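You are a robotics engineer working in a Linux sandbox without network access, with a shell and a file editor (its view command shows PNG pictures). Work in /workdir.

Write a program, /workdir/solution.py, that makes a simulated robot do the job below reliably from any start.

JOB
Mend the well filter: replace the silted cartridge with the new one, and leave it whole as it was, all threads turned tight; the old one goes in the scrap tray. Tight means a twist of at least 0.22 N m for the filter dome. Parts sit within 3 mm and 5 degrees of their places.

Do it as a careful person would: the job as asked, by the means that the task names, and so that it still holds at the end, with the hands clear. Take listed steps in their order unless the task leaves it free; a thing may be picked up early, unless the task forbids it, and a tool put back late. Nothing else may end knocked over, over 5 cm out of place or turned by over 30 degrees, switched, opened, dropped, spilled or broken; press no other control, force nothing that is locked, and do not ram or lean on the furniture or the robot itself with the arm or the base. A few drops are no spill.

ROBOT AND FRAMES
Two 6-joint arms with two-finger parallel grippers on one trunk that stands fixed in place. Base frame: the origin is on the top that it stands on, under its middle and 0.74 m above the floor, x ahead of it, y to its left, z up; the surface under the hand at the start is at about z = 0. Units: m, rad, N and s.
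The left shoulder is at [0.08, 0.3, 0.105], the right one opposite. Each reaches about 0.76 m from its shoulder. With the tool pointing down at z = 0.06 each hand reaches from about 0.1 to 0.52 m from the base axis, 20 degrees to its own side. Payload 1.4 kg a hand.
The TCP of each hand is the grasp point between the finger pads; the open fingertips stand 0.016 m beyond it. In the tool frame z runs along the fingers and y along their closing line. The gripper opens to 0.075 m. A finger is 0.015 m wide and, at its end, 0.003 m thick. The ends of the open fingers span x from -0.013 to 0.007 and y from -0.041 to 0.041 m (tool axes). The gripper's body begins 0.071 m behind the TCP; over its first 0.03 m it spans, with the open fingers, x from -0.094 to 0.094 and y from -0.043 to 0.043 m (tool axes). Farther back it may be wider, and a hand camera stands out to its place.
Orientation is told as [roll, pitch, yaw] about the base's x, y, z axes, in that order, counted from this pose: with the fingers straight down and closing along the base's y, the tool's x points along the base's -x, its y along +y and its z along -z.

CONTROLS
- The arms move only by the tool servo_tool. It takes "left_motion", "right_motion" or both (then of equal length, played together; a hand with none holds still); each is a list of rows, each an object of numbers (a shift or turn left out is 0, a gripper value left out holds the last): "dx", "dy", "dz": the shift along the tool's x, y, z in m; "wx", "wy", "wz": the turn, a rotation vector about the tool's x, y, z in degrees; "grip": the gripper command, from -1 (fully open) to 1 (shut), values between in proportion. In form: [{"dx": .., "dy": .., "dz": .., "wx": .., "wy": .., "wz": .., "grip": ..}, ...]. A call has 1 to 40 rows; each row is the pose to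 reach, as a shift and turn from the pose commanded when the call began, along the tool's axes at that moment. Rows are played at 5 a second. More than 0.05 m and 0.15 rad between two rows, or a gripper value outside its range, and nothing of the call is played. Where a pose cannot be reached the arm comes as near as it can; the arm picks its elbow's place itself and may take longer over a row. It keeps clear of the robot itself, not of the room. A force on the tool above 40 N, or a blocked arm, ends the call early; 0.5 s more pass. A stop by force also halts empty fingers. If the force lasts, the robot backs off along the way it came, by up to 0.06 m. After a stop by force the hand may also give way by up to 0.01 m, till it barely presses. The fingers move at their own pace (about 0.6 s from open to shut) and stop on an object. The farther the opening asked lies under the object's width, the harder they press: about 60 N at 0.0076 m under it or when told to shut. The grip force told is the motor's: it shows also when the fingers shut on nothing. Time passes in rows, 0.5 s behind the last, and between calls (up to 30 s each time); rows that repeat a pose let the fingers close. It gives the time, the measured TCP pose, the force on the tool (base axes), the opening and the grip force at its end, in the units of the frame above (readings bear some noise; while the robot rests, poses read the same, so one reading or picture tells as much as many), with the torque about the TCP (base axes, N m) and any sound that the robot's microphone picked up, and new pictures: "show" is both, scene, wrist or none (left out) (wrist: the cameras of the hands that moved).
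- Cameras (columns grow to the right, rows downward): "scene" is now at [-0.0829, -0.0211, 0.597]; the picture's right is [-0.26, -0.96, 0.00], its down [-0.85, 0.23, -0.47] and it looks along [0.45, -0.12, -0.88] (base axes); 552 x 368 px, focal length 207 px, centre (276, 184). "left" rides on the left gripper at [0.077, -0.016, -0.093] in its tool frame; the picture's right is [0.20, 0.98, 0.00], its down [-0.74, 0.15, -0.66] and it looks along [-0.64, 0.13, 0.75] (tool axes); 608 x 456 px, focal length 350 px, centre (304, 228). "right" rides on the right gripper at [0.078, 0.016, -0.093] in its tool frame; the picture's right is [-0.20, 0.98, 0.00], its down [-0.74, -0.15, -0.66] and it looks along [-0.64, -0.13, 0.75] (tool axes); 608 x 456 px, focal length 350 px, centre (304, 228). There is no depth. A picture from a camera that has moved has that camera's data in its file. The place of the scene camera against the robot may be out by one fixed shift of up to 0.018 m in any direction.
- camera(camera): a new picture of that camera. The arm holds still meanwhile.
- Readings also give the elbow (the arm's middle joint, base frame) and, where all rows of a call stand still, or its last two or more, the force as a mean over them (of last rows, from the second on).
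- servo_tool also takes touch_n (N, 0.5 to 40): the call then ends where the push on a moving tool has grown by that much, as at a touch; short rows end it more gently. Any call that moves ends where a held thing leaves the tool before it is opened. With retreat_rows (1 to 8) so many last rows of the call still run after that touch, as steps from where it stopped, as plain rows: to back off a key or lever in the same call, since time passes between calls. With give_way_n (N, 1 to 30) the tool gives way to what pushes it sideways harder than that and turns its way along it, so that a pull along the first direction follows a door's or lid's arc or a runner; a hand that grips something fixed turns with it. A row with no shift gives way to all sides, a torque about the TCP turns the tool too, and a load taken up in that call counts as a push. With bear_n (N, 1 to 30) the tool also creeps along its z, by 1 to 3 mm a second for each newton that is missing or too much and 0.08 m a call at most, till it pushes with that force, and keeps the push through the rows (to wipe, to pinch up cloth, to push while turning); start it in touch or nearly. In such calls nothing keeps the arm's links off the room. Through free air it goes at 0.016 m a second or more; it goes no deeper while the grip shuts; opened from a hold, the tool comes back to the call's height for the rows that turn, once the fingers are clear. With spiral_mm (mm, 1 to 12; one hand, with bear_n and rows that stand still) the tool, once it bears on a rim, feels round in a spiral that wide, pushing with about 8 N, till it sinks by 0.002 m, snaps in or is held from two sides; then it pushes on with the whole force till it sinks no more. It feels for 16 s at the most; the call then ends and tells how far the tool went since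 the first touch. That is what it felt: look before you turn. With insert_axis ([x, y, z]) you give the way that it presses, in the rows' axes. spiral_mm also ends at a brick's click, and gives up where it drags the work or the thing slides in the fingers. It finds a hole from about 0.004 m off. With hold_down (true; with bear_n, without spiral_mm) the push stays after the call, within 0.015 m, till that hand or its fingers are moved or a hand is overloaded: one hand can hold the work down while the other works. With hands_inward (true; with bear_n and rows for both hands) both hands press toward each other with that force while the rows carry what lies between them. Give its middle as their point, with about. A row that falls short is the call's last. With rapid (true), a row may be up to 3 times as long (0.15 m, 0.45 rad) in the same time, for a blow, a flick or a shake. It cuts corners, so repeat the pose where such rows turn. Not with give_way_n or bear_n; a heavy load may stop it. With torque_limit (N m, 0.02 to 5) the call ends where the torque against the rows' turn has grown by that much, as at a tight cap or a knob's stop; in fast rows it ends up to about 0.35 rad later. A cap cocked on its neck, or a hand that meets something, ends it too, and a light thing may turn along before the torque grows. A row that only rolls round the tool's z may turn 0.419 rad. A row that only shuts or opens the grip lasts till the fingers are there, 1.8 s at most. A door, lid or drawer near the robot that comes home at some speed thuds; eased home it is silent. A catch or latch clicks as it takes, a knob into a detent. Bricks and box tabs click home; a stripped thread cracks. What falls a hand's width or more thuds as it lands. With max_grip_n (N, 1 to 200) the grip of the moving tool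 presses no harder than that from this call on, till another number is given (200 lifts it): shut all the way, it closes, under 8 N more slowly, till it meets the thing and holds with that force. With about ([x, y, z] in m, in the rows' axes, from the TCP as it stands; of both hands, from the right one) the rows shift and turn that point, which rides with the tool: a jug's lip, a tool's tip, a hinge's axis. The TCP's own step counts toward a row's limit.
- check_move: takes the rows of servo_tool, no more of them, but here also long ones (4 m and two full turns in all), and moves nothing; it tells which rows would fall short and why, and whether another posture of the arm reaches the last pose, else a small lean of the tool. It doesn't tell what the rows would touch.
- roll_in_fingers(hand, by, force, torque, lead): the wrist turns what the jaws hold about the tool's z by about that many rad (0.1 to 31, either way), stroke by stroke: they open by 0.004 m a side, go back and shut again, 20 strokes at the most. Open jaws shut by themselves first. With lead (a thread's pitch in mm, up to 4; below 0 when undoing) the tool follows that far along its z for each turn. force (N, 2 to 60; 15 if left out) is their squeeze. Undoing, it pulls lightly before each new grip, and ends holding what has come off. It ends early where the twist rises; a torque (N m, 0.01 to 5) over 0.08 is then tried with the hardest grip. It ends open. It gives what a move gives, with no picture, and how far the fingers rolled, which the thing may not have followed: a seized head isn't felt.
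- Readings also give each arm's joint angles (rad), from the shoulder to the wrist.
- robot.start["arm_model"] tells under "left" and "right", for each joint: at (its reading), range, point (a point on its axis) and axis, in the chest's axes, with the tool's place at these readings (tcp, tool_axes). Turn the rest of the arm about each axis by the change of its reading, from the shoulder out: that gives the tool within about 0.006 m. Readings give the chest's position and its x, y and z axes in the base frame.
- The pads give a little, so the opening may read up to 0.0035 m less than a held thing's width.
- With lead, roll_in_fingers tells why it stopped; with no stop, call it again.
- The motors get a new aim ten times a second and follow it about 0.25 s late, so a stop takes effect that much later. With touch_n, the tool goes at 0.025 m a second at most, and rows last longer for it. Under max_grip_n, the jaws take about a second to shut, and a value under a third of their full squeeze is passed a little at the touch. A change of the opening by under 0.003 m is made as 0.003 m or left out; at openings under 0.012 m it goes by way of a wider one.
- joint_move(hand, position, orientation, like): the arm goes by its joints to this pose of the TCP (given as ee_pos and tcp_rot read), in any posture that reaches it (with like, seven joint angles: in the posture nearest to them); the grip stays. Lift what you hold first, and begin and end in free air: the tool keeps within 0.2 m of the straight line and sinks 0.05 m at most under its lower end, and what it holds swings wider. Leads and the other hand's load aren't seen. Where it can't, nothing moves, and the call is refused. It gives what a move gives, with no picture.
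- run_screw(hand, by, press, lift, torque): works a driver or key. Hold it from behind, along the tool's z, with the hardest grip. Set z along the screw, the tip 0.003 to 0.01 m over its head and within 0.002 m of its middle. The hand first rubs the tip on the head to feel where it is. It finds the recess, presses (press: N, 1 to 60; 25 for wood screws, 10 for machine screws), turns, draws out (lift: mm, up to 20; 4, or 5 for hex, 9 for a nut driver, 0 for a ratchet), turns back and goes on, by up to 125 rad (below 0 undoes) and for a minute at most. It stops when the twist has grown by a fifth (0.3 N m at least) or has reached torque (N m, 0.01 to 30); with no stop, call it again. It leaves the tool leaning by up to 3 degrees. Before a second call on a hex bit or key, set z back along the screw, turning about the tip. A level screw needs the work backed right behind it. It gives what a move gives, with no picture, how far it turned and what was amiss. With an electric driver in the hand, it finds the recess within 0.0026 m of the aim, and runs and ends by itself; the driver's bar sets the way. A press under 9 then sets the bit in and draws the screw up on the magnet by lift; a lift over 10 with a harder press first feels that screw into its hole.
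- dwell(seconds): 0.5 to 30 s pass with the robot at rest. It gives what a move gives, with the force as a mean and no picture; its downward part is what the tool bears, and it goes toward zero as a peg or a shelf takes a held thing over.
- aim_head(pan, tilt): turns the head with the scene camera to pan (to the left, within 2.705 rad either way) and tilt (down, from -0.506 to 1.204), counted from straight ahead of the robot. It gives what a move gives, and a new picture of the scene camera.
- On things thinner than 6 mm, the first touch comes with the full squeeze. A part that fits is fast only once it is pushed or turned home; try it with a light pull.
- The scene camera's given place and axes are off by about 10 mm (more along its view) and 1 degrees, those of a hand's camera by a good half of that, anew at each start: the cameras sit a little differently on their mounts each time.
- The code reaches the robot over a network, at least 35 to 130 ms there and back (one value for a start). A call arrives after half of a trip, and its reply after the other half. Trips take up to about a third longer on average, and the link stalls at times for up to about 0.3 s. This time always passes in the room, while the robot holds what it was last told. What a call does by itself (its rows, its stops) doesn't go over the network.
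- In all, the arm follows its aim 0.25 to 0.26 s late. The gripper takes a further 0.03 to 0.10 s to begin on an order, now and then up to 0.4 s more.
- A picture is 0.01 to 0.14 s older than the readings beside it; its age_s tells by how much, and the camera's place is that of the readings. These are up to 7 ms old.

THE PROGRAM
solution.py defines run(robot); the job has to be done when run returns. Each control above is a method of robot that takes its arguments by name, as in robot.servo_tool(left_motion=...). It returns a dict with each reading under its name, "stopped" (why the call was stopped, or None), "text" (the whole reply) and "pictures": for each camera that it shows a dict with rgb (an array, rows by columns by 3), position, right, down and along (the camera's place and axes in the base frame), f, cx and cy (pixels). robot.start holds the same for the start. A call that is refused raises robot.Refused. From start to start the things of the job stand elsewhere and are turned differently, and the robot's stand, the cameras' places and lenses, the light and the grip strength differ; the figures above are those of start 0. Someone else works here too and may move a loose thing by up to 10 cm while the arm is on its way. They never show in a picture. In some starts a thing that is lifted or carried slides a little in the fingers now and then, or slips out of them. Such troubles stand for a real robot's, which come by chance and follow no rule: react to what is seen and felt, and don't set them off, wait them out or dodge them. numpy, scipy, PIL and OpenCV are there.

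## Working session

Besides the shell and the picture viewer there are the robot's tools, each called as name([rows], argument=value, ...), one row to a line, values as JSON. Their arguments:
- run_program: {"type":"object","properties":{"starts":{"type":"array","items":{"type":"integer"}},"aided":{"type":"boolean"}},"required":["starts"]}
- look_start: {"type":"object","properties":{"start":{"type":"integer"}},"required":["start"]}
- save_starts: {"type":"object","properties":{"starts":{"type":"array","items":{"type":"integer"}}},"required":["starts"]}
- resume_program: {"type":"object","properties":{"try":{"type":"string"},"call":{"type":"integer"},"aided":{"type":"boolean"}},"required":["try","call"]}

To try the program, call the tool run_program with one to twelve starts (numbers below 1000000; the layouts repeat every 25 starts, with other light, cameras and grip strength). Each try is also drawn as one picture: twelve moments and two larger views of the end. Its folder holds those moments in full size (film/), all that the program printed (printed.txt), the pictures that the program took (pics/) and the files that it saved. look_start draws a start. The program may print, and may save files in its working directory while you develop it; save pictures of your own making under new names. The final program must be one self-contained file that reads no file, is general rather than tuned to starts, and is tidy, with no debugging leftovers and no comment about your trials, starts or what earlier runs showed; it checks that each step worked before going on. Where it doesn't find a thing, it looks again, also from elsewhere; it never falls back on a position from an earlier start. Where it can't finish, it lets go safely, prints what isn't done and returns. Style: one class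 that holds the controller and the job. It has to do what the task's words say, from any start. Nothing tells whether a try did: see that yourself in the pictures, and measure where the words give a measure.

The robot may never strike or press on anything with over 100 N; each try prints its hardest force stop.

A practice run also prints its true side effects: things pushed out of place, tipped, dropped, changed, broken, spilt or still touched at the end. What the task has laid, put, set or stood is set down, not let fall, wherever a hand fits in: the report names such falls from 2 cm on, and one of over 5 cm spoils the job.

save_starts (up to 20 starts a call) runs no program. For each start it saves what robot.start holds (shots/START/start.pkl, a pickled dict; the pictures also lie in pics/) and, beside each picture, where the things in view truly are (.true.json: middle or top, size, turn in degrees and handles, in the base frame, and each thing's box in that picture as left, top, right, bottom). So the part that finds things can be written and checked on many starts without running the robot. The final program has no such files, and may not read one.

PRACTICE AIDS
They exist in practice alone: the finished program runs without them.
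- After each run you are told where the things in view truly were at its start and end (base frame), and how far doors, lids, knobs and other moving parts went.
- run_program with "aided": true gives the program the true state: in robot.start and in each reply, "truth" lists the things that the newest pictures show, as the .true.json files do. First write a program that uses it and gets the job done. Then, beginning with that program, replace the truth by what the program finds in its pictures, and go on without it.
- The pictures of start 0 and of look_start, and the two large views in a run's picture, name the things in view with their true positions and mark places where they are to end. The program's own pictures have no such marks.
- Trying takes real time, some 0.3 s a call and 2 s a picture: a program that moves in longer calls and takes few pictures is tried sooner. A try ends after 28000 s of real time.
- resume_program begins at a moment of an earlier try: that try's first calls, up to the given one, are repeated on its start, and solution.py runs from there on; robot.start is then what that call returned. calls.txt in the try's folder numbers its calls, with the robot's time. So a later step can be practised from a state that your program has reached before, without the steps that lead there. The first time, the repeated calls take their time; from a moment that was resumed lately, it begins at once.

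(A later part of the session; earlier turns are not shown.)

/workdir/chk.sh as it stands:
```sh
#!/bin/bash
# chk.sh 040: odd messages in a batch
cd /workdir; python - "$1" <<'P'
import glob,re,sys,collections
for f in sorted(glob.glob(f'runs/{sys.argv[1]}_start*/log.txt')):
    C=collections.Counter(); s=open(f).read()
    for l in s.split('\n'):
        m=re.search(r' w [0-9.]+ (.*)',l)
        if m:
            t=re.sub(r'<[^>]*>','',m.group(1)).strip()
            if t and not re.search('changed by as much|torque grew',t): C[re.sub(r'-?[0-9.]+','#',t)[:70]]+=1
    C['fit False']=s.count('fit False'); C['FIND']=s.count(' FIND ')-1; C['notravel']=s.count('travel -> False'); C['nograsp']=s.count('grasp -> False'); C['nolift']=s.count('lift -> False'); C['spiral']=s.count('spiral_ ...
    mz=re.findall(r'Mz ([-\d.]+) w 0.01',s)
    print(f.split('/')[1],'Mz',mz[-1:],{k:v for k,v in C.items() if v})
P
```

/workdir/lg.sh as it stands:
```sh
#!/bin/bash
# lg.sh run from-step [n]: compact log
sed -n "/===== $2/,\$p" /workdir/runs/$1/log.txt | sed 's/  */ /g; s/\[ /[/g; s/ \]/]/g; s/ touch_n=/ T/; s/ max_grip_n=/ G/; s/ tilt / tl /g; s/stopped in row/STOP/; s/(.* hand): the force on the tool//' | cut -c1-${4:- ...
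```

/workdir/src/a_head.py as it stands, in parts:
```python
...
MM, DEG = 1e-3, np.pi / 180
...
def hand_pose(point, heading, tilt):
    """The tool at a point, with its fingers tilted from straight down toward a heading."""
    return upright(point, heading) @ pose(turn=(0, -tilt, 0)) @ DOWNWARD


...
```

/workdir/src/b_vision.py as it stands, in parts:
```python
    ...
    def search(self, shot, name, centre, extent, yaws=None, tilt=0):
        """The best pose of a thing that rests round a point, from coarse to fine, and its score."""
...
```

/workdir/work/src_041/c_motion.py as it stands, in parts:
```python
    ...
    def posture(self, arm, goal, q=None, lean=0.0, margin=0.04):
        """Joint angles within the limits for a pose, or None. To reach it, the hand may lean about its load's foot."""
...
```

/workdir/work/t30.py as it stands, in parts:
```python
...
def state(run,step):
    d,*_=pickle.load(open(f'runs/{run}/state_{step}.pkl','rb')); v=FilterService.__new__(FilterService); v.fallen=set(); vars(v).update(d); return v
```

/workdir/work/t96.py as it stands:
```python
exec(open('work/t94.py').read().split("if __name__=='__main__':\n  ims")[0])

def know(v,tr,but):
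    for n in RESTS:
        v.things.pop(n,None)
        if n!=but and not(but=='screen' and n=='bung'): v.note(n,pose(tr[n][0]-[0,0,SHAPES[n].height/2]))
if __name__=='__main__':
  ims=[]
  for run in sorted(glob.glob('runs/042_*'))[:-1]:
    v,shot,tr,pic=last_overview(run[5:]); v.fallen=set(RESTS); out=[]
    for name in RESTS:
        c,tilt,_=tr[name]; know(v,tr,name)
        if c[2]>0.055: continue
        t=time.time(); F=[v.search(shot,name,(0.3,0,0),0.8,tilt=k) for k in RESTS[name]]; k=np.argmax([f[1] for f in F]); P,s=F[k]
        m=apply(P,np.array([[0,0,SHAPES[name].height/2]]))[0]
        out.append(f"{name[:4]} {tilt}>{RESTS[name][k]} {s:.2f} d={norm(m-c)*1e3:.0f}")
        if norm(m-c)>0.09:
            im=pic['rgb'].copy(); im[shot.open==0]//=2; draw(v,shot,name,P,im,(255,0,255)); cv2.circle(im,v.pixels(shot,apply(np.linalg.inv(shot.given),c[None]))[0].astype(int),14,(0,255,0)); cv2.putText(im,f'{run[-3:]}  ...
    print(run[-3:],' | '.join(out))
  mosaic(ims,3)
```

run_program(starts=[275,276,277,278,279,280,281,282,283,284,285,286])

```text
start 275: the program ran to its end; ended at 670 s after 365 calls; force stops 0; side effects: none; picture: runs/043_start275/film.png
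truly, at the start (base frame, m): new cartridge middle [0.073, -0.091, 0.035], turned -170.0 degrees; wire screen middle [0.25, 0.1, 0.071], turned -90.0 degrees; filter dome middle [0.25, 0.1, 0.102], turned -90.0 degrees; silted cartridge middle [0.25, 0.1, 0.063], turned -90.0 degrees; scrap top [0.27, -0.29, 0.004], turned -90.0 degrees; scrap tray middle [0.27, -0.29, 0.018], turned -90.0 degrees; leaflet middle [0.568, 0.021, 0.133], turned -106.0 degrees; seal grease box middle [0.665, -0.64, 0.028], turned -75.0 degrees
truly, at the end (base frame, m): wire screen middle [0.251, 0.102, 0.071], turned -170.0 degrees; filter dome middle [0.25, 0.1, 0.102], turned -43.0 degrees; silted cartridge middle [0.275, -0.29, 0.039], turned -133.0 degrees; scrap top [0.27, -0.29, 0.004], turned -90.0 degrees; scrap tray middle [0.27, -0.29, 0.018], turned -90.0 degrees; leaflet middle [0.568, 0.021, 0.133], turned -106.0 degrees
calls 365 real 1134

start 276: the program ran to its end; ended at 632 s after 335 calls; force stops 0; side effects: none; picture: runs/043_start276/film.png
truly, at the start (base frame, m): new cartridge middle [0.409, -0.229, 0.035], turned 39.0 degrees; wire screen middle [0.247, -0.177, 0.071], turned -45.0 degrees; filter dome middle [0.247, -0.177, 0.102], turned -45.0 degrees; scrap tray middle [0.537, -0.438, 0.018], turned -45.0 degrees; leaflet middle [0.532, -0.028, 0.133], turned -37.0 degrees
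truly, at the end (base frame, m): wire screen middle [0.248, -0.176, 0.071], turned -46.0 degrees; filter dome middle [0.247, -0.177, 0.102], turned 35.0 degrees; silted cartridge middle [0.489, -0.42, 0.039], turned -64.0 degrees; leaflet middle [0.532, -0.028, 0.133], turned -37.0 degrees; scrap tray middle [0.537, -0.438, 0.018], turned -45.0 degrees
calls 335 real 1056

start 277: the program ran to its end; ended at 708 s after 369 calls; force stops 0; side effects: none; picture: runs/043_start277/film.png
truly, at the start (base frame, m): new cartridge middle [0.355, -0.348, 0.035], turned 86.0 degrees; wire screen middle [0.212, -0.212, 0.071], turned -45.0 degrees; filter dome middle [0.212, -0.212, 0.102], turned -45.0 degrees; scrap top [0.502, -0.474, 0.004], turned -45.0 degrees; leaflet middle [0.464, -0.139, 0.133], turned -39.0 degrees; scrap tray middle [0.502, -0.474, 0.018], turned -45.0 degrees
truly, at the end (base frame, m): wire screen middle [0.214, -0.211, 0.071], turned -45.0 degrees; filter dome middle [0.212, -0.212, 0.102], turned 37.0 degrees; silted cartridge middle [0.457, -0.457, 0.039], turned -130.0 degrees; leaflet middle [0.464, -0.139, 0.133], turned -39.0 degrees; scrap tray middle [0.502, -0.474, 0.018], turned -45.0 degrees
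Trying again, because there is no clear way for the arm.
Trying again, because the dome slipped out of the fingers.
calls 369 real 1220

start 278: the program ran to its end; ended at 660 s after 333 calls; force stops 0; side effects: none; picture: runs/043_start278/film.png
truly, at the start (base frame, m): new cartridge middle [0.274, -0.411, 0.035], turned 109.0 degrees; wire screen middle [0.212, -0.212, 0.071], turned -45.0 degrees; filter dome middle [0.212, -0.212, 0.102], turned -45.0 degrees; scrap top [0.502, -0.474, 0.004], turned -45.0 degrees; leaflet middle [0.582, -0.171, 0.133], turned -57.0 degrees; scrap tray middle [0.502, -0.474, 0.018], turned -45.0 degrees
truly, at the end (base frame, m): wire screen middle [0.213, -0.212, 0.07], turned -48.0 degrees; filter dome middle [0.212, -0.212, 0.102], turned 28.0 degrees; silted cartridge middle [0.452, -0.456, 0.039], turned -150.0 degrees; leaflet middle [0.582, -0.171, 0.133], turned -57.0 degrees; scrap tray middle [0.502, -0.474, 0.018], turned -45.0 degrees
calls 333 real 1096

start 279: the program ran to its end; ended at 622 s after 323 calls; force stops 0; side effects: none; picture: runs/043_start279/film.png
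truly, at the start (base frame, m): new cartridge middle [0.334, 0.124, 0.035], turned 77.0 degrees; wire screen middle [0.212, 0.212, 0.071], turned 45.0 degrees; filter dome middle [0.212, 0.212, 0.102], turned 45.0 degrees; scrap top [0.474, 0.502, 0.004], turned 45.0 degrees; scrap tray middle [0.474, 0.502, 0.018], turned 45.0 degrees
truly, at the end (base frame, m): wire screen middle [0.212, 0.214, 0.071], turned 45.0 degrees; filter dome middle [0.212, 0.212, 0.102], turned 132.0 degrees; silted cartridge middle [0.443, 0.48, 0.039], turned 53.0 degrees; scrap tray middle [0.474, 0.502, 0.018], turned 45.0 degrees; leaflet middle [-0.015, 0.505, 0.133], turned 48.0 degrees
calls 323 real 1038

start 280: the program ran to its end; ended at 690 s after 370 calls; force stops 0; side effects: wf silted was dropped, not set down; picture: runs/043_start280/film.png
truly, at the start (base frame, m): new cartridge middle [0.402, -0.3, 0.035], turned 156.0 degrees; wire screen middle [0.247, -0.177, 0.071], turned -45.0 degrees; filter dome middle [0.247, -0.177, 0.102], turned -45.0 degrees; scrap top [0.537, -0.438, 0.004], turned -45.0 degrees; scrap tray middle [0.537, -0.438, 0.018], turned -45.0 degrees; leaflet middle [0.513, 0.016, 0.133], turned -60.0 degrees
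truly, at the end (base frame, m): new cartridge middle [0.406, -0.316, 0.035], turned -172.0 degrees; wire screen middle [0.321, -0.078, 0.031], turned -37.0 degrees; sealing bung middle [0.321, -0.079, 0.066], turned -37.0 degrees; filter dome middle [0.175, 0.035, 0.049], turned 70.0 degrees; silted cartridge middle [0.364, -0.281, 0.024], turned -15.0 degrees; scrap top [0.537, -0.438, 0.004], turned -45.0 degrees; scrap tray middle [0.537, -0.438, 0.018], turned -45.0 degrees; leaflet middle [0.513, 0.016, 0.133], turned -60.0 degrees
Trying again, because the old cartridge slipped out of the fingers.
Trying again, because the old cartridge couldn't be taken.
Trying again, because the old cartridge couldn't be taken.
Trying again, because the old cartridge couldn't be taken.
Stopped, because the old cartridge couldn't be taken. Not done: scrap the old cartridge, fit the new cartridge, refit the screen, refit the dome, tighten the dome
calls 370 real 1103

start 281: the program ran to its end; ended at 652 s after 359 calls; force stops 0; side effects: none; picture: runs/043_start281/film.png
truly, at the start (base frame, m): new cartridge middle [0.474, -0.278, 0.035], turned 120.0 degrees; wire screen middle [0.247, -0.177, 0.071], turned -45.0 degrees; filter dome middle [0.247, -0.177, 0.102], turned -45.0 degrees; scrap tray middle [0.537, -0.438, 0.018], turned -45.0 degrees; leaflet middle [0.486, 0.004, 0.133], turned -40.0 degrees
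truly, at the end (base frame, m): new cartridge middle [0.474, -0.278, 0.035], turned 120.0 degrees; wire screen middle [0.123, 0.092, 0.031], turned 5.0 degrees; sealing bung middle [0.123, 0.091, 0.066], turned 5.0 degrees; filter dome middle [0.331, -0.374, 0.049], turned -16.0 degrees; silted cartridge middle [0.417, -0.371, 0.023], turned 175.0 degrees; scrap top [0.538, -0.439, 0.004], turned -44.0 degrees; leaflet middle [0.486, 0.004, 0.133], turned -40.0 degrees; scrap tray middle [0.538, -0.439, 0.018], turned -44.0 degrees
Trying again, because the old cartridge slipped out of the fingers.
Trying again, because the old cartridge couldn't be taken.
Trying again, because the old cartridge couldn't be taken.
Trying again, because the old cartridge couldn't be taken.
Stopped, because the old cartridge couldn't be taken. Not done: scrap the old cartridge, fit the new cartridge, refit the screen, refit the dome, tighten the dome
calls 359 real 1125

start 282: the program ran to its end; ended at 608 s after 327 calls; force stops 0; side effects: none; picture: runs/043_start282/film.png
truly, at the start (base frame, m): new cartridge middle [0.256, -0.377, 0.035], turned 35.0 degrees; wire screen middle [0.247, -0.177, 0.071], turned -45.0 degrees; filter dome middle [0.247, -0.177, 0.102], turned -45.0 degrees; scrap top [0.537, -0.438, 0.004], turned -45.0 degrees; scrap tray middle [0.537, -0.438, 0.018], turned -45.0 degrees; leaflet middle [0.612, -0.146, 0.133], turned -45.0 degrees
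truly, at the end (base frame, m): wire screen middle [0.248, -0.177, 0.071], turned -44.0 degrees; filter dome middle [0.247, -0.177, 0.102], turned 34.0 degrees; silted cartridge middle [0.492, -0.42, 0.039], turned -96.0 degrees; scrap tray middle [0.537, -0.438, 0.018], turned -45.0 degrees; leaflet middle [0.612, -0.146, 0.133], turned -45.0 degrees
calls 327 real 1027

start 283: the program ran to its end; ended at 603 s after 333 calls; force stops 0; side effects: none; picture: runs/043_start283/film.png
truly, at the start (base frame, m): new cartridge middle [0.39, -0.314, 0.035], turned 94.0 degrees; wire screen middle [0.247, -0.177, 0.071], turned -45.0 degrees; filter dome middle [0.247, -0.177, 0.102], turned -45.0 degrees; silted cartridge middle [0.247, -0.177, 0.063], turned -45.0 degrees; scrap top [0.537, -0.438, 0.004], turned -45.0 degrees; scrap tray middle [0.537, -0.438, 0.018], turned -45.0 degrees; leaflet middle [0.517, 0.011, 0.133], turned -50.0 degrees
truly, at the end (base frame, m): new cartridge middle [0.248, -0.176, 0.063], turned 131.0 degrees; wire screen middle [0.247, -0.177, 0.071], turned 5.0 degrees; filter dome middle [0.247, -0.177, 0.102], turned 35.0 degrees; silted cartridge middle [0.49, -0.42, 0.039], turned -93.0 degrees; scrap tray middle [0.537, -0.438, 0.018], turned -45.0 degrees; leaflet middle [0.517, 0.011, 0.133], turned -50.0 degrees
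calls 333 real 1022

start 284: the program ran to its end; ended at 583 s after 324 calls; force stops 0; side effects: none; picture: runs/043_start284/film.png
truly, at the start (base frame, m): new cartridge middle [0.445, -0.256, 0.035], turned 63.0 degrees; wire screen middle [0.247, -0.177, 0.071], turned -45.0 degrees; filter dome middle [0.247, -0.177, 0.102], turned -45.0 degrees; scrap tray middle [0.537, -0.438, 0.018], turned -45.0 degrees; leaflet middle [0.534, -0.073, 0.133], turned -58.0 degrees
truly, at the end (base frame, m): wire screen middle [0.248, -0.176, 0.07], turned -45.0 degrees; filter dome middle [0.247, -0.177, 0.102], turned 30.0 degrees; silted cartridge middle [0.487, -0.419, 0.039], turned -91.0 degrees; leaflet middle [0.534, -0.073, 0.133], turned -58.0 degrees; scrap tray middle [0.537, -0.438, 0.018], turned -45.0 degrees
calls 324 real 1013

start 285: the program ran to its end; ended at 611 s after 347 calls; force stops 0; side effects: none; picture: runs/043_start285/film.png
truly, at the start (base frame, m): new cartridge middle [0.386, -0.152, 0.035], turned -138.0 degrees; wire screen middle [0.283, -0.212, 0.071], turned -45.0 degrees; filter dome middle [0.283, -0.212, 0.102], turned -40.0 degrees; scrap top [0.429, -0.431, 0.004], turned -54.0 degrees; scrap tray middle [0.429, -0.431, 0.018], turned -54.0 degrees; leaflet middle [0.555, -0.002, 0.133], turned -45.0 degrees
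truly, at the end (base frame, m): wire screen middle [0.283, -0.211, 0.071], turned -45.0 degrees; filter dome middle [0.283, -0.212, 0.102], turned 18.0 degrees; silted cartridge middle [0.43, -0.43, 0.039], turned -85.0 degrees; scrap top [0.429, -0.431, 0.004], turned -54.0 degrees; scrap tray middle [0.429, -0.431, 0.018], turned -54.0 degrees; leaflet middle [0.555, -0.002, 0.133], turned -45.0 degrees
calls 347 real 1046

start 286: the program ran to its end; ended at 616 s after 330 calls; force stops 0; side effects: none; picture: runs/043_start286/film.png
truly, at the start (base frame, m): new cartridge middle [0.35, -0.326, 0.035], turned 155.0 degrees; wire screen middle [0.247, -0.177, 0.071], turned -45.0 degrees; filter dome middle [0.247, -0.177, 0.102], turned -45.0 degrees; silted cartridge middle [0.247, -0.177, 0.063], turned -45.0 degrees; scrap tray middle [0.537, -0.438, 0.018], turned -45.0 degrees; leaflet middle [0.539, -0.009, 0.133], turned -43.0 degrees
truly, at the end (base frame, m): wire screen middle [0.249, -0.175, 0.071], turned -17.0 degrees; filter dome middle [0.247, -0.177, 0.102], turned 27.0 degrees; silted cartridge middle [0.491, -0.419, 0.039], turned -92.0 degrees; leaflet middle [0.539, -0.009, 0.133], turned -43.0 degrees; scrap tray middle [0.537, -0.438, 0.018], turned -45.0 degrees
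calls 330 real 1108
```

```bash
cd /workdir; ./chk.sh 043; for s in 280 281; do echo "#### $s"; ./lg.sh 043_start$s scrap_the_old 48 200; done
```

```text
043_start275 Mz ['0.93'] {}
043_start276 Mz ['1.04'] {}
043_start277 Mz ['0.95'] {'stopped in row # (right hand): the held thing left the tool; the comma': 1, 'notravel': 2}
043_start278 Mz ['1.15'] {}
043_start279 Mz ['0.92'] {'notravel': 1}
043_start280 Mz ['0.0'] {'stopped in row # (right hand): the held thing left the tool; the comma': 1, 'fit False': 37, 'FIND': 23}
043_start281 Mz ['0.03'] {'stopped in row # (right hand): the held thing left the tool; the comma': 1, 'fit False': 3, 'FIND': 24}
043_start282 Mz ['1.07'] {}
043_start283 Mz ['1.07'] {}
043_start284 Mz ['1.24'] {}
043_start285 Mz ['1.0'] {}
043_start286 Mz ['1.4'] {}
#### 280
148 ===== scrap_the_old_cartridge
148 SCRAP_PLACE [469s]
148 plan -> (right 0.175 0.581)
149 t=277 r n=20 [185.8 -238.9 140.6] yaw -17 tl 8.0 F [-8 2 -5] Mz -0.06 w 0.0749 
150 search tray hand 0.88 [285.5 -262.5 0.] 135
150 fit True {'filter': 0.0, 'tray': 0.8} tool [0.1 -0.3 1.2] moved [-1.5 0.9 -0.] 
150 scrap_place -> @[489.2 -418.2 4.]
150 TAKE old cartridge @[489.2 -418.2 4.] [481s]
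150 plan -> (right 0.175 0.581)
151 t=284 r n=17 [-24.6 -11.1 149.6] yaw 33 tl 10.4 F [3 1 2] Mz 0.07 w 0.0749 
152 fit True {'filter': 0.93, 'old ca': 0.94} tool [0.4 -0.1 -0.2] moved [-0.7 0.3 -0.] 
153 t=285 r n=2 [0. -1.6 126.6] yaw 33 tl 9.8 F [-1 2 2] Mz -0.05 w 0.0749 
153 GRASP old cartridge @[250.5 -174.4 86.] [492s]
154 t=286 r n=5 T10 [1.6 -0.2 112.6] yaw 33 tl 10.1 F [0 1 3] Mz -0.03 w 0.0749 
155 t=288 r n=5 T10 [-1.1 -0.3 98.] yaw 34 tl 9.8 F [4 2 2] Mz -0.01 w 0.0749 
156 t=290 r n=5 T10 [0.6 0.5 87.3] yaw 34 tl 10.2 F [0 0 2] Mz 0.07 w 0.0749 
157 t=290 r n=1 [-1.5 0.9 84.7] yaw 33 tl 10.0 F [4 1 1] Mz 0.05 w 0.0749 
158 t=291 r n=2 [-1.2 0.9 86.4] yaw 32 tl 10.4 F [4 2 2] Mz 0.04 w 0.0749 
159 t=294 r n=4 G45 [-0.8 0.8 86.2] yaw 32 tl 10.5 F [3 0 2] Mz 0.1 w 0.0461 
159 LIFT old cartridge @[250.3 -174.4 28.] filter [501s]
160 t=295 r n=4 [-0.2 0.2 97.4] yaw 32 tl 10.2 F [-1 -1 -4] Mz 0.02 w 0.0468 
161 t=296 r n=3 [-1.7 1.2 104.5] yaw 32 tl 10.3 F [1 -2 -5] Mz 0.05 w 0.0458 
162 t=298 r n=4 [-2.3 -0.1 114.2] yaw 32 tl 10.7 F [0 0 -4] Mz 0.05 w 0.0458 
163 t=299 r n=4 [-0.6 1.6 124.7] yaw 32 tl 10.8 F [-2 -2 -4] Mz 0.11 w 0.0458 
164 t=300 r n=4 [-0.6 0.1 133.5] yaw 32 tl 10.4 F [-2 -1 -4] Mz 0.03 w 0.0458 
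164 PARK old cartridge @[489.2 -418.2 4.] [513s]
164 BRING old cartridge @[489.2 -418.2 4.] [513s]
165 inhand old cartridge 0.39 slid [1.1 0.6 11.1] 0.0 was now 
166 t=305 r n=25 [128.8 -65.2 175.7] yaw 10 tl 10.5 F [0 0 1] Mz -0.03 w 0.005 STOP 11 (right hand): the held thing left the tool; the commanded pose is now the measured one
166 FREE_HAND [521s]
167 t=306 r n=2 [128.7 -64.9 175.7] yaw 10 tl 10.5 F [1 0 1] Mz 0.02 w 0.0749 
168 t=307 r n=2 [130.9 -64.9 199.] yaw 10 tl 11.2 F [-5 -1 -5] Mz -0.01 w 0.0749 
168 SCRAP_PLACE [524s]
168 plan -> (right 0.175 -1.036)
169 t=312 r n=13 [184.9 -233.7 138.6] yaw -16 tl 7.7 F [8 -3 3] Mz -0.06 w 0.0749 
170 search tray hand 0.98 [289.5 -264.3 0.] 135
170 fit True {'filter': 0.0, 'tray': 0.94} tool [-0.1 -0.3 0.3] moved [-0.6 2.1 -0.] 
171 not_red -> 0.001
171 scrap_place -> @[494.1 -419. 4.]
171 TAKE old cartridge @[494.1 -419. 4.] [538s]
171 plan -> (right 0.175 -1.036)
172 t=320 r n=17 [114.5 -38.3 118.7] yaw -59 tl 9.8 F [6 1 3] Mz 0.07 w 0.0749 
173 search old cartridge hand 0.38 [124.4 -93.2 0.] 0
173 fit False {'filter': 0.88, 'old ca': 0.14} tool [0. 0. 0.] moved [0. 0. 0.] 
174 t=323 r n=9 [104.5 -48.5 129.3] yaw -31 tl 9.7 F [4 1 1] Mz -0.11 w 0.0749 
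175 search old cartridge hand 0.32 [121.4 -103.2 0.] 0
175 fit False {'filter': 0.88, 'old ca': 0.2} tool [0. 0. 0.] moved [0. 0. 0.] 
176 t=326 r n=14 [129.8 -33.8 128.9] yaw -87 tl 9.8 F [-2 -1 0] Mz 0.06 w 0.0749 
#### 281
144 ===== scrap_the_old_cartridge
144 SCRAP_PLACE [491s]
144 plan -> (right 0.279 0.514)
145 t=278 r n=31 [185.4 -228.1 142.7] yaw -18 tl 13.2 F [0 0 2] Mz -0.01 w 0.075 
146 search tray hand 0.78 [284. -263. 0.] 135
146 fit True {'filter': 0.0, 'tray': 0.85} tool [0.3 0.1 0.9] moved [-2.9 -0.6 -0.] 
146 scrap_place -> @[493.2 -433.8 4.]
146 TAKE old cartridge @[493.2 -433.8 4.] [507s]
146 plan -> (right 0.175 0.514)
147 t=285 r n=16 [-26.8 -16.2 145.9] yaw 30 tl 9.4 F [3 1 2] Mz 0.08 w 0.075 
148 fit True {'filter': 0.97, 'old ca': 0.87} tool [-0.5 0.2 -0.3] moved [-0.3 -0.3 0.1] 
149 t=286 r n=2 [-2.2 -2.2 127.5] yaw 29 tl 10.1 F [-4 -1 -2] Mz 0.04 w 0.075 
149 GRASP old cartridge @[258.1 -188. 86.1] [519s]
150 t=288 r n=5 T10 [2.3 1.7 113.2] yaw 29 tl 10.4 F [-1 -1 3] Mz 0.09 w 0.075 
151 t=289 r n=5 T10 [-1.7 -0.2 98.3] yaw 29 tl 9.7 F [5 1 2] Mz 0.06 w 0.075 
152 t=291 r n=5 T10 [0.3 0.4 87.4] yaw 29 tl 10.2 F [0 0 2] Mz 0.0 w 0.075 
153 t=292 r n=1 [-0. 1.1 85.3] yaw 30 tl 10.1 F [1 0 3] Mz -0.02 w 0.075 
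154 t=293 r n=2 [0.6 -0.1 85.3] yaw 30 tl 10.3 F [3 2 2] Mz -0.04 w 0.075 
155 t=295 r n=4 G45 [1.1 0.2 85.1] yaw 30 tl 10.4 F [3 1 3] Mz -0.01 w 0.0459 
155 LIFT old cartridge @[257.7 -188.3 28.1] filter [532s]
156 t=296 r n=4 [1.2 -0.6 98.4] yaw 30 tl 10.4 F [-5 -1 -4] Mz -0.01 w 0.0459 
157 t=298 r n=4 [0.9 -0. 109.5] yaw 30 tl 10.1 F [-5 -3 -4] Mz -0.02 w 0.0459 
158 t=299 r n=4 [0.8 0.5 119.4] yaw 30 tl 10.3 F [0 -1 -3] Mz -0.02 w 0.0459 
159 t=301 r n=5 [0.5 0.2 133.3] yaw 30 tl 10.6 F [-3 -1 -4] Mz -0.02 w 0.0459 
159 PARK old cartridge @[493.2 -433.8 4.] [544s]
159 BRING old cartridge @[493.2 -433.8 4.] [544s]
160 inhand old cartridge 0.39 slid [-0.6 -0.5 0.6] 0.0 was now 
161 t=305 r n=22 [178.1 -124.5 156.6] yaw -2 tl 10.7 F [0 0 0] Mz -0.01 w 0.0 STOP 12 (right hand): the held thing left the tool; the commanded pose is now the measured one
161 FREE_HAND [553s]
162 t=307 r n=2 [178.1 -124.3 156.6] yaw -2 tl 10.7 F [-1 1 0] Mz -0.01 w 0.075 
163 t=308 r n=2 [179.3 -124.4 185.4] yaw -2 tl 12.3 F [-6 0 -5] Mz -0.01 w 0.075 
163 SCRAP_PLACE [556s]
163 plan -> (right 0.175 0.490)
164 t=312 r n=10 [181. -233.4 142.] yaw -18 tl 8.6 F [9 -3 4] Mz -0.09 w 0.075 
165 search tray hand 0.86 [289.3 -266.3 0.] 136
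165 fit True {'filter': 0.0, 'tray': 0.9} tool [0. -0.2 0.5] moved [-1.7 2.3 -0.] 
166 not_red -> 0.000
166 scrap_place -> @[499.7 -434.3 4.]
166 TAKE old cartridge @[499.7 -434.3 4.] [572s]
166 plan -> (right 0.279 0.228)
167 t=319 r n=9 [149.1 -129.5 116.8] yaw 13 tl 16.2 F [3 0 2] Mz -0.09 w 0.075 
168 search old cartridge hand 0.27 [159.7 -180.9 0.] 0
169 t=321 r n=9 [155.1 -143.8 126.7] yaw 42 tl 16.2 F [-7 2 -4] Mz -0.05 w 0.075 
170 search old cartridge hand 0.26 [163.7 -181.9 0.] 0
171 t=325 r n=14 [148.8 -115.7 126.5] yaw -15 tl 16.0 F [2 -1 0] Mz 0.08 w 0.075 
172 search old cartridge hand 0.25 [336.7 -73.9 0.] 0
172 FIND old cartridge [592s]
173 search old cartridge scene 0.46 [261. -306. 0.] 0
```

View /workdir/runs/043_start280/film.png

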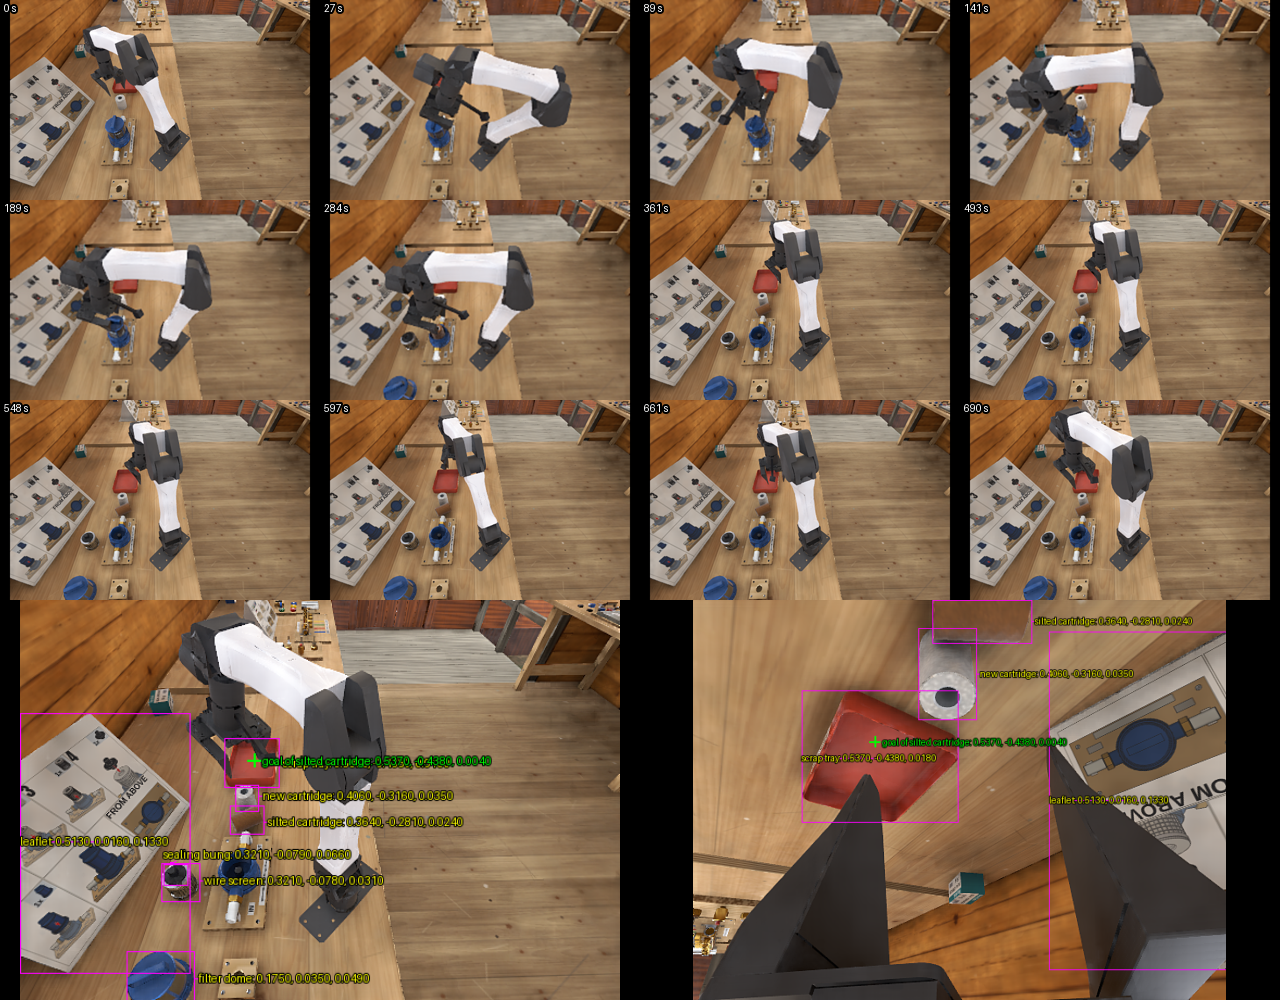

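```bash
cd /workdir && python - <<'P'
import glob,re
n=0
for f in sorted(glob.glob('runs/0[2-4][0-9]_start*/log.txt')):
    if '042_' in f: continue
    L=open(f).read().split('\n'); out=[]; n+=1
    for l in L:
        m=re.match(r'(\d+)\s+inhand (.*?) ([\d.]+) slid \[(.*?)\] ([-\d.]+)',l)
        if m:
            v=[float(x) for x in m.group(4).split()]
            if max(map(abs,v))>4: out.append(f"{m.group(1)}:{m.group(2)[:3]}{[round(x) for x in v]}/{m.group(5)}")
        if 'left the tool' in l:
            w=re.search(r' w ([\d.]+)',l).group(1); out.append(f"{l.split()[0]}:LEFT(w{w})")
    if out: print(f.split('/')[1],*out)
print(n)
P
grep -l "dropped" runs/*/printed.txt 2>/dev/null | head; ls runs/043_start280
```

```text
024_start46 251:LEFT(w0.0)
024_start48 280:LEFT(w0.0)
027_start63 102:dom[2, 0, 5]/-1.6
027_start71 230:LEFT(w0.0)
027_start74 265:dom[2, 0, 7]/-1.1
028_start77 219:scr[-4, -1, -2]/-0.5
028_start85 161:old[0, 0, 6]/-0.0
028_start89 310:scr[4, 0, 20]/-1.9
031_start101 98:LEFT(w0.0)
031_start103 246:dom[2, 0, 5]/-0.6
032_start125 127:scr[1, 0, 7]/-7.0 266:dom[3, -1, 9]/-0.4 289:LEFT(w0.0)
032_start127 159:LEFT(w0.0) 227:old[1, 0, 5]/4.0 305:LEFT(w0.0)
032_start135 108:dom[2, 0, 6]/-1.5 200:new[2, -1, 10]/-1.0
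032_start141 255:LEFT(w0.0) 295:LEFT(w0.0)
032_start146 280:LEFT(w0.0) 288:LEFT(w0.0)
033_start128 94:LEFT(w0.0)
033_start133 262:dom[2, 0, 7]/-2.4
034_start137 165:old[-1, 0, 5]/-0.6
034_start145 278:dom[0, 0, 6]/5.1
034_start160 101:dom[2, 0, 6]/-6.0
039_start213 158:LEFT(w0.0048)
040_start211 95:LEFT(w0.0) 116:dom[2, 0, 5]/-1.5 258:LEFT(w0.0)
040_start216 132:LEFT(w0.003)
041_start272 165:old[-1, 0, 4]/4.1 167:old[3, -1, -6]/-5.0
043_start275 131:scr[1, 0, 5]/-3.5 279:dom[2, 0, 6]/-1.6
043_start276 248:dom[2, -1, 7]/-2.0
043_start277 269:LEFT(w0.0)
043_start278 185:new[1, -1, 9]/-0.9
043_start280 165:old[1, 1, 11]/0.0 166:LEFT(w0.005)
043_start281 96:dom[0, 1, 4]/0.4 161:LEFT(w0.0)
138
calls.txt
film
film.png
fit0006.jpg
fit0008.jpg
fit0010.jpg
fit0012.jpg
fit0014.jpg
fit0016.jpg
fit0018.jpg
fit0023.jpg
fit0025.jpg
fit0034.jpg
fit0042.jpg
fit0049.jpg
fit0059.jpg
fit0069.jpg
fit0078.jpg
fit0086.jpg
fit0116.jpg
fit0119.jpg
fit0148.jpg
fit0150.jpg
fit0152.jpg
fit0170.jpg
fit0173.jpg
fit0175.jpg
fit0177.jpg
fit0189.jpg
fit0191.jpg
fit0193.jpg
fit0205.jpg
fit0207.jpg
fit0209.jpg
fit0223.jpg
fit0226.jpg
fit0228.jpg
fit0230.jpg
fit0242.jpg
fit0244.jpg
fit0246.jpg
fit0258.jpg
fit0260.jpg
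fit0262.jpg
fit0278.jpg
fit0288.jpg
fit0290.jpg
fit0292.jpg
fit0304.jpg
fit0306.jpg
fit0308.jpg
fit0320.jpg
fit0324.jpg
fit0331.jpg
fit0336.jpg
fit0341.jpg
fit0343.jpg
fit0348.jpg
fit0350.jpg
fit0352.jpg
fit0355.jpg
fit0357.jpg
fit0359.jpg
fit0362.jpg
fit0364.jpg
fit0366.jpg
log.txt
looks.pkl
moves.pkl
pics
printed.txt
solution.py
state_scrap_the_old_cartridge.pkl
state_set_the_dome_aside.pkl
state_set_the_screen_aside.pkl
state_survey_the_bench.pkl
state_unscrew_the_dome.pkl
```

```bash
cd /workdir && cat work/t30.py work/dev.py | head -70; cat work/t98.py; grep -h TRUE runs/042_*/log.txt | sed 's/array//; s/np.float64//' | cut -c1-110 | head -50
```

```text
exec(open('work/dev.py').read())
from PIL import Image
def load_looks(run):
    L=pickle.load(open(f'runs/{run}/looks.pkl','rb'))
    fs=[f for f in sorted(glob.glob(f'runs/{run}/pics/*.png')) if not f.endswith('scene.png') and '/000_' not in f]
    assert len(fs)==len(L),(len(fs),len(L))
    return {n:(L[n],f) for n,f in zip(sorted(L),fs)}
def revive(entry):
    blob,f=entry; d=pickle.loads(blob); v=FilterService.__new__(FilterService)
    v.fallen=d.get('fallen',set()); v.arms,v.things,v.pivot=d['arms'],d['things'],d['pivot']; v.arm=[a for a in v.arms if a.side==d['side']][0]
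    pic=json.load(open(f[:-4]+'.json')); pic['rgb']=np.array(Image.open(f).convert('RGB'))
    return v,v.develop(pic,v.arm),d['truth'],pic
def state(run,step):
    d,*_=pickle.load(open(f'runs/{run}/state_{step}.pkl','rb')); v=FilterService.__new__(FilterService); v.fallen=set(); vars(v).update(d); return v
import pickle,json,glob,time,sys,os
src=''.join(open(f).read() for f in sorted(glob.glob('/workdir/src/*.py')))
exec(compile(src,'src','exec'))
np.set_printoptions(suppress=True,linewidth=170,precision=3)
def shot_start(s):
    st=pickle.load(open(f'shots/{s}/start.pkl','rb'))
    T={t['name']:t for f in glob.glob(f'shots/{s}/pics/*.true.json') for t in json.load(open(f))['things']}
    return st,T
def mosaic(ims,cols,f='work/a.png',sc=1):
    h=max(i.shape[0] for i in ims); w=max(i.shape[1] for i in ims)
    ims=[cv2.copyMakeBorder(i,0,h-i.shape[0],0,w-i.shape[1],cv2.BORDER_CONSTANT) for i in ims]
    ims=ims+[0*ims[0]]*(-len(ims)%cols); M=np.vstack([np.hstack(ims[i:i+cols]) for i in range(0,len(ims),cols)])[...,::-1]
    cv2.imwrite(f,cv2.resize(M,None,fx=sc,fy=sc,interpolation=cv2.INTER_AREA))
def draw(v,shot,name,place,im,col=(255,0,0),sc=1):
    _,px,_=v.project(shot,SHAPES[name],(np.linalg.inv(v.camera(shot))@place)[None])
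    for p in px[0]:
        if abs(p).max()<3000: cv2.circle(im,((p+0.5)*sc-0.5).round().astype(int),0 if sc==1 else 1,col,-1)
FIXED=np.array([1e-5]*6)
def replay(n):
    """service, log entries and true camera poses (board frame) of a multi-view run"""
    h,O,yaw,L,ps=pickle.load(open(f'work/ba_{n}.pkl','rb')); s=int(n.split('start')[1]) if 'start' in n else 0
    st,_=shot_start(s%25); v=FilterService(Record(start=st)); v.arm=[a for a in v.arms if a.side==h][0]
    v.frame=np.linalg.inv(upright(O,yaw)); v.note('filter',np.eye(4))
    C=[v.frame@framed(c,R.T) for c,R in ps]
    v.arm.mount=np.linalg.inv(v.reading(L[0],h))@framed(L[0]['pictures'][h]['position'],[L[0]['pictures'][h][a] for a in('right','down','along')])
    return v,L,C
def zoom(v,shot,rgb,names,centre,half=110,sc=4):
    view=np.linalg.inv(v.camera(shot)); m=v.pixels(shot,apply(view,np.array([centre]))[0]); o=m-half
    im=cv2.warpAffine(rgb,np.array([[sc,0,-o[0]*sc],[0,sc,-o[1]*sc]]),(2*half*sc,)*2,flags=cv2.INTER_CUBIC); im=(255*(im/255.)**0.7).astype(np.uint8)
    B=[(n,view@v.where(n)) for n in v.things]+[('finger',view@v.tool(shot.arm)@f) for f in v.fingers(shot.arm)]
    for n,p in B:
        if n not in names: continue
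        seen,px,_=[a[0] for a in v.project(shot,SHAPES[n],p[None])]
        for u in (px[v.in_sight(shot,seen,px,B)]-o)*sc: cv2.circle(im,u.round().astype(int),1,(255,0,0),-1)
    return im
exec(open('work/t96.py').read().split("if __name__=='__main__':\n  ims")[0])
rng=np.random.default_rng(0)
for name in sys.argv[1:]:
  ims=[]; out=[]; neg=[]
  for run,n,e in closeups(name):
    v,shot,tr,pic=revive(e); c,tilt,_=tr[name]; v.fallen=set(RESTS); know(v,tr,name)
    if c[2]>0.055: continue
    v.note(name,upright(c*[1,1,0]+np.r_[rng.normal(0,0.012,2),0])); ok=v.study(shot,name); R=v.where(name); m=apply(R,np.array([[0,0,SHAPES[name].height/2]]))[0]
    out.append(f"{run[-3:]}/{n} {tilt}>{tilt_of(R)/DEG:.0f} d={norm(m-c)*1e3:.0f} y{yaw_of(R)/DEG:.0f} {v.score}"+(f" ev{v.lid_evidence(shot,R):.2f}" if name=='screen' else ''))
    a=rng.uniform(0,6.3); v.note(name,upright(c*[1,1,0]+0.13*direction(a))); v.study(shot,name); neg.append(max(v.score))
  print(name); print('\n'.join(' | '.join(out[i:i+3]) for i in range(0,len(out),3))); print('neg',sorted(neg)[::-1])
198 TRUE screen (([0.4, 0.2, 0. ]), 90, (1.7988678566495264)) {'name': 'wire screen', 'centre': [0.429, 0.155,
201 TRUE bung (([0.5, 0.4, 0. ]), 41, (-0.29552724574366895)) {'name': 'sealing bung', 'centre': [0.494, 0.352
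204 TRUE old cartridge (([0.3, 0.1, 0.1]), 0, (-0.5224200485029318)) {'name': 'silted cartridge', 'centre': [0
213 TRUE new cartridge (([ 0.1, -0.1,  0. ]), 90, (2.060667244448676)) {'name': 'new cartridge', 'centre': [0.
192 TRUE screen (([ 0.1, -0. ,  0. ]), 90, (0.48495775425633053)) {'name': 'wire screen', 'centre': [0.146, -0
201 TRUE bung (([ 0.3, -0. ,  0. ]), 41, (-2.2901157564146537)) {'name': 'sealing bung', 'centre': [0.301, -0.
210 TRUE old cartridge (([ 0.4, -0.1,  0. ]), 90, (1.3576223802534955)) {'name': 'silted cartridge', 'centre':
219 TRUE new cartridge (([ 0.5, -0.2,  0. ]), 90, (1.7066882306523612)) {'name': 'new cartridge', 'centre': [0
186 TRUE screen (([ 0.2, -0.1,  0. ]), 0, (-0.8454211847394166)) {'name': 'wire screen', 'centre': [0.217, -0.
195 TRUE bung (([ 0.2, -0.1,  0.1]), 35, (-0.932687647339133)) {'name': 'sealing bung', 'centre': [0.219, -0.0
204 TRUE old cartridge (([ 0.3, -0.1,  0. ]), 90, (-0.6010750894602105)) {'name': 'silted cartridge', 'centre'
213 TRUE new cartridge (([ 0.2, -0.4,  0. ]), 90, (2.3659846389301498)) {'name': 'new cartridge', 'centre': [0
197 TRUE screen (([0.3, 0.4, 0. ]), 180, (-1.485611442552742)) {'name': 'wire screen', 'centre': [0.301, 0.396
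206 TRUE bung (([0.4, 0.7, 0. ]), 41, (-2.2884628984701334)) {'name': 'sealing bung', 'centre': [0.323, 0.703,
215 TRUE old cartridge (([0.2, 0.2, 0.1]), 0, (0.7484099999999999)) {'name': 'silted cartridge', 'centre': [0.
224 TRUE new cartridge (([0.4, 0.1, 0. ]), 0, (1.3069153606381854)) {'name': 'new cartridge', 'centre': [0.334
187 TRUE screen (([0.2, 0.1, 0. ]), 90, (-0.2815708241012311)) {'name': 'wire screen', 'centre': [0.217, 0.042
196 TRUE bung (([0.3, 0.2, 0. ]), 0, (1.9873572034913973)) {'name': 'sealing bung', 'centre': [0.299, 0.137, 0
205 TRUE old cartridge (([ 0.4, -0.2,  0. ]), 0, (-1.101875572538566)) {'name': 'silted cartridge', 'centre': 
214 TRUE new cartridge (([ 0.4, -0.3,  0. ]), 0, (2.7203954893290154)) {'name': 'new cartridge', 'centre': [0.
181 TRUE screen (([0.3, 0.1, 0. ]), 90, (-0.38236087174083394)) {'name': 'wire screen', 'centre': [0.249, 0.02
190 TRUE bung (([0.3, 0.4, 0. ]), 131, (3.160657509807655)) {'name': 'sealing bung', 'centre': [0.316, 0.324, 
193 TRUE old cartridge (([0.4, 0. , 0. ]), 90, (-2.4243960965741995)) {'name': 'silted cartridge', 'centre': [
202 TRUE new cartridge (([ 0.4, -0.3,  0. ]), 90, (-1.045585987498679)) {'name': 'new cartridge', 'centre': [0
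195 TRUE screen (([ 0.3, -0.1,  0. ]), 0, (-0.43865045678072073)) {'name': 'wire screen', 'centre': [0.299, -0
204 TRUE bung (([ 0.3, -0.1,  0.1]), 0, (-0.40374387174083415)) {'name': 'sealing bung', 'centre': [0.298, -0.
213 TRUE old cartridge (([ 0.5, -0.1,  0. ]), 0, (-0.80516959969953)) {'name': 'silted cartridge', 'centre': [
222 TRUE new cartridge (([0.3, 0. , 0. ]), 90, (2.3015164688503766)) {'name': 'new cartridge', 'centre': [0.32
193 TRUE screen (([ 0.3, -0.4,  0. ]), 180, (1.2475576251338354)) {'name': 'wire screen', 'centre': [0.262, -0
202 TRUE bung (([ 0.5, -0.6,  0. ]), 41, (-1.0039171099388497)) {'name': 'sealing bung', 'centre': [0.446, -0.
211 TRUE old cartridge (([ 0.3, -0.2,  0.1]), 0, (-0.7770243071795867)) {'name': 'silted cartridge', 'centre':
220 TRUE new cartridge (([ 0.4, -0.3,  0. ]), 0, (2.0155024960113406)) {'name': 'new cartridge', 'centre': [0.
209 TRUE screen (([0.3, 0.4, 0. ]), 90, (-1.5265324296197567)) {'name': 'wire screen', 'centre': [0.337, 0.387
212 TRUE bung (([0.5, 0.3, 0. ]), 41, (1.8768596117691858)) {'name': 'sealing bung', 'centre': [0.474, 0.283, 
215 TRUE old cartridge (([ 0.4, -0. ,  0. ]), 180, (0.9692884007321346)) {'name': 'silted cartridge', 'centre'
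224 TRUE new cartridge (([ 0.2, -0.1,  0. ]), 0, (2.0339392444486757)) {'name': 'new cartridge', 'centre': [0.
196 TRUE screen (([ 0.2, -0. ,  0. ]), 90, (-0.22528123906134429)) {'name': 'wire screen', 'centre': [0.239, -
205 TRUE bung (([0.3, 0.2, 0. ]), 0, (-0.5394405044203237)) {'name': 'sealing bung', 'centre': [0.265, 0.24, 0
208 TRUE old cartridge (([ 0.3, -0.1,  0. ]), 107, (1.6422210605725884)) {'name': 'silted cartridge', 'centre'
217 TRUE new cartridge (([ 0.4, -0.2,  0. ]), 75, (1.799300693252078)) {'name': 'new cartridge', 'centre': [0.
206 TRUE screen (([0.1, 0.1, 0. ]), 0, (-1.7655325248989628)) {'name': 'wire screen', 'centre': [0.123, 0.112,
215 TRUE bung (([0.1, 0.1, 0.1]), 0, (-1.7655325248989628)) {'name': 'sealing bung', 'centre': [0.122, 0.113, 
224 TRUE old cartridge (([ 0.3, -0.1,  0. ]), 0, (-1.9051588650585092)) {'name': 'silted cartridge', 'centre':
233 TRUE new cartridge (([0.2, 0.1, 0. ]), 85, (-0.28200266070378266)) {'name': 'new cartridge', 'centre': [0.
186 TRUE screen (([0.4, 0.1, 0. ]), 0, (-1.2258967493006638)) {'name': 'wire screen', 'centre': [0.382, 0.16, 
189 TRUE bung (([0.4, 0.1, 0.1]), 0, (-1.2782566268604938)) {'name': 'sealing bung', 'centre': [0.381, 0.16, 0
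192 TRUE old cartridge (([ 0.3, -0. ,  0.1]), 0, (-1.6971356473391328)) {'name': 'silted cartridge', 'centre':
201 TRUE new cartridge (([0.1, 0. , 0. ]), 0, (-2.726879906015787)) {'name': 'new cartridge', 'centre': [0.098
```

```bash
cd /workdir && cat > work/t99.py <<'P'
exec(open('work/t30.py').read())
v=state('043_start281','scrap_the_old_cartridge'); arm=v.arm
foot=arm.points[0]*[1,1,0]
print('swing  '+' '.join(f'{s:5d}' for s in range(-120,121,15)))
for z in (0.024,0.056):
  for r in (0.2,0.27,0.35,0.43,0.5):
    rows=[]
    for s in range(-120,121,15):
        ok=[t for t in range(-70,71,5) if v.posture(arm,hand_pose(foot+[r,0,z],s*DEG,t*DEG),arm.zero,margin=0.09) is not None and v.posture(arm,hand_pose(foot+[r,0,z+0.04],s*DEG,t*DEG),arm.zero,margin=0.06) is not None]
        rows.append((min(ok),max(ok)) if ok else (99,99))
    print(f'z{z} r{r}'); print('  min  '+' '.join(f'{a:5d}' for a,b in rows)); print('  max  '+' '.join(f'{b:5d}' for a,b in rows))
P
python work/t99.py
```

```text
swing   -120  -105   -90   -75   -60   -45   -30   -15     0    15    30    45    60    75    90   105   120
z0.024 r0.2
  min    -70   -70   -70   -55   -45   -35   -30   -30   -25   -30   -30   -35   -40   -50   -65   -70   -70
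  max      0    15    30    45    60    70    60    50    50    50    60    70    65    50    40    25     5
z0.024 r0.27
  min    -70   -70   -65   -50   -35   -25   -20   -20   -20   -20   -20   -25   -35   -45   -60   -70   -70
  max     -5    20    35    55    70    70    65    60    55    55    65    70    70    60    45    25     5
z0.024 r0.35
  min    -70   -70   -60   -35   -20   -15   -10   -10   -10   -10   -10   -15   -20   -35   -55   -70   -70
  max    -10    20    45    65    70    70    70    70    70    70    70    70    70    70    50    30     0
z0.024 r0.43
  min    -70   -70   -45   -15    -5     0     0     0     0     0     0     0    -5   -15   -40   -70   -70
  max    -15    20    40    70    70    70    70    70    70    70    70    70    70    70    45    20     0
z0.024 r0.5
  min    -55   -65    99    45    25    20    20    20    20    20    20    20    25    40    99   -50   -70
  max    -25   -15    99    70    70    70    70    70    70    70    70    70    70    70    99   -20    -5
z0.056 r0.2
  min    -70   -70   -55   -40   -30   -25   -20   -20   -15   -20   -20   -25   -30   -35   -50   -70   -70
  max      0    15    30    45    60    70    70    60    60    60    70    70    65    50    40    25     5
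z0.056 r0.27
  min    -70   -70   -55   -35   -25   -20   -15   -15   -10   -10   -15   -15   -25   -35   -50   -70   -70
  max     -5    20    35    55    70    70    70    65    60    65    70    70    70    60    45    25     5
z0.056 r0.35
  min    -70   -70   -50   -25   -15   -10    -5    -5    -5    -5    -5   -10   -10   -25   -45   -70   -70
  max    -10    20    40    65    70    70    70    70    70    70    70    70    70    70    45    25     0
z0.056 r0.43
  min    -70   -70   -30     0     5     5     5     5     5     5     5     5     5     0   -20   -70   -70
  max    -15     5    20    70    70    70    70    70    70    70    70    70    70    70    25     5     0
z0.056 r0.5
  min    -55   -55    99    99    35    25    25    25    20    25    25    25    30    60    99   -70   -70
  max    -25   -30    99    99    70    70    70    70    70    70    70    70    70    70    99   -70   -10
```

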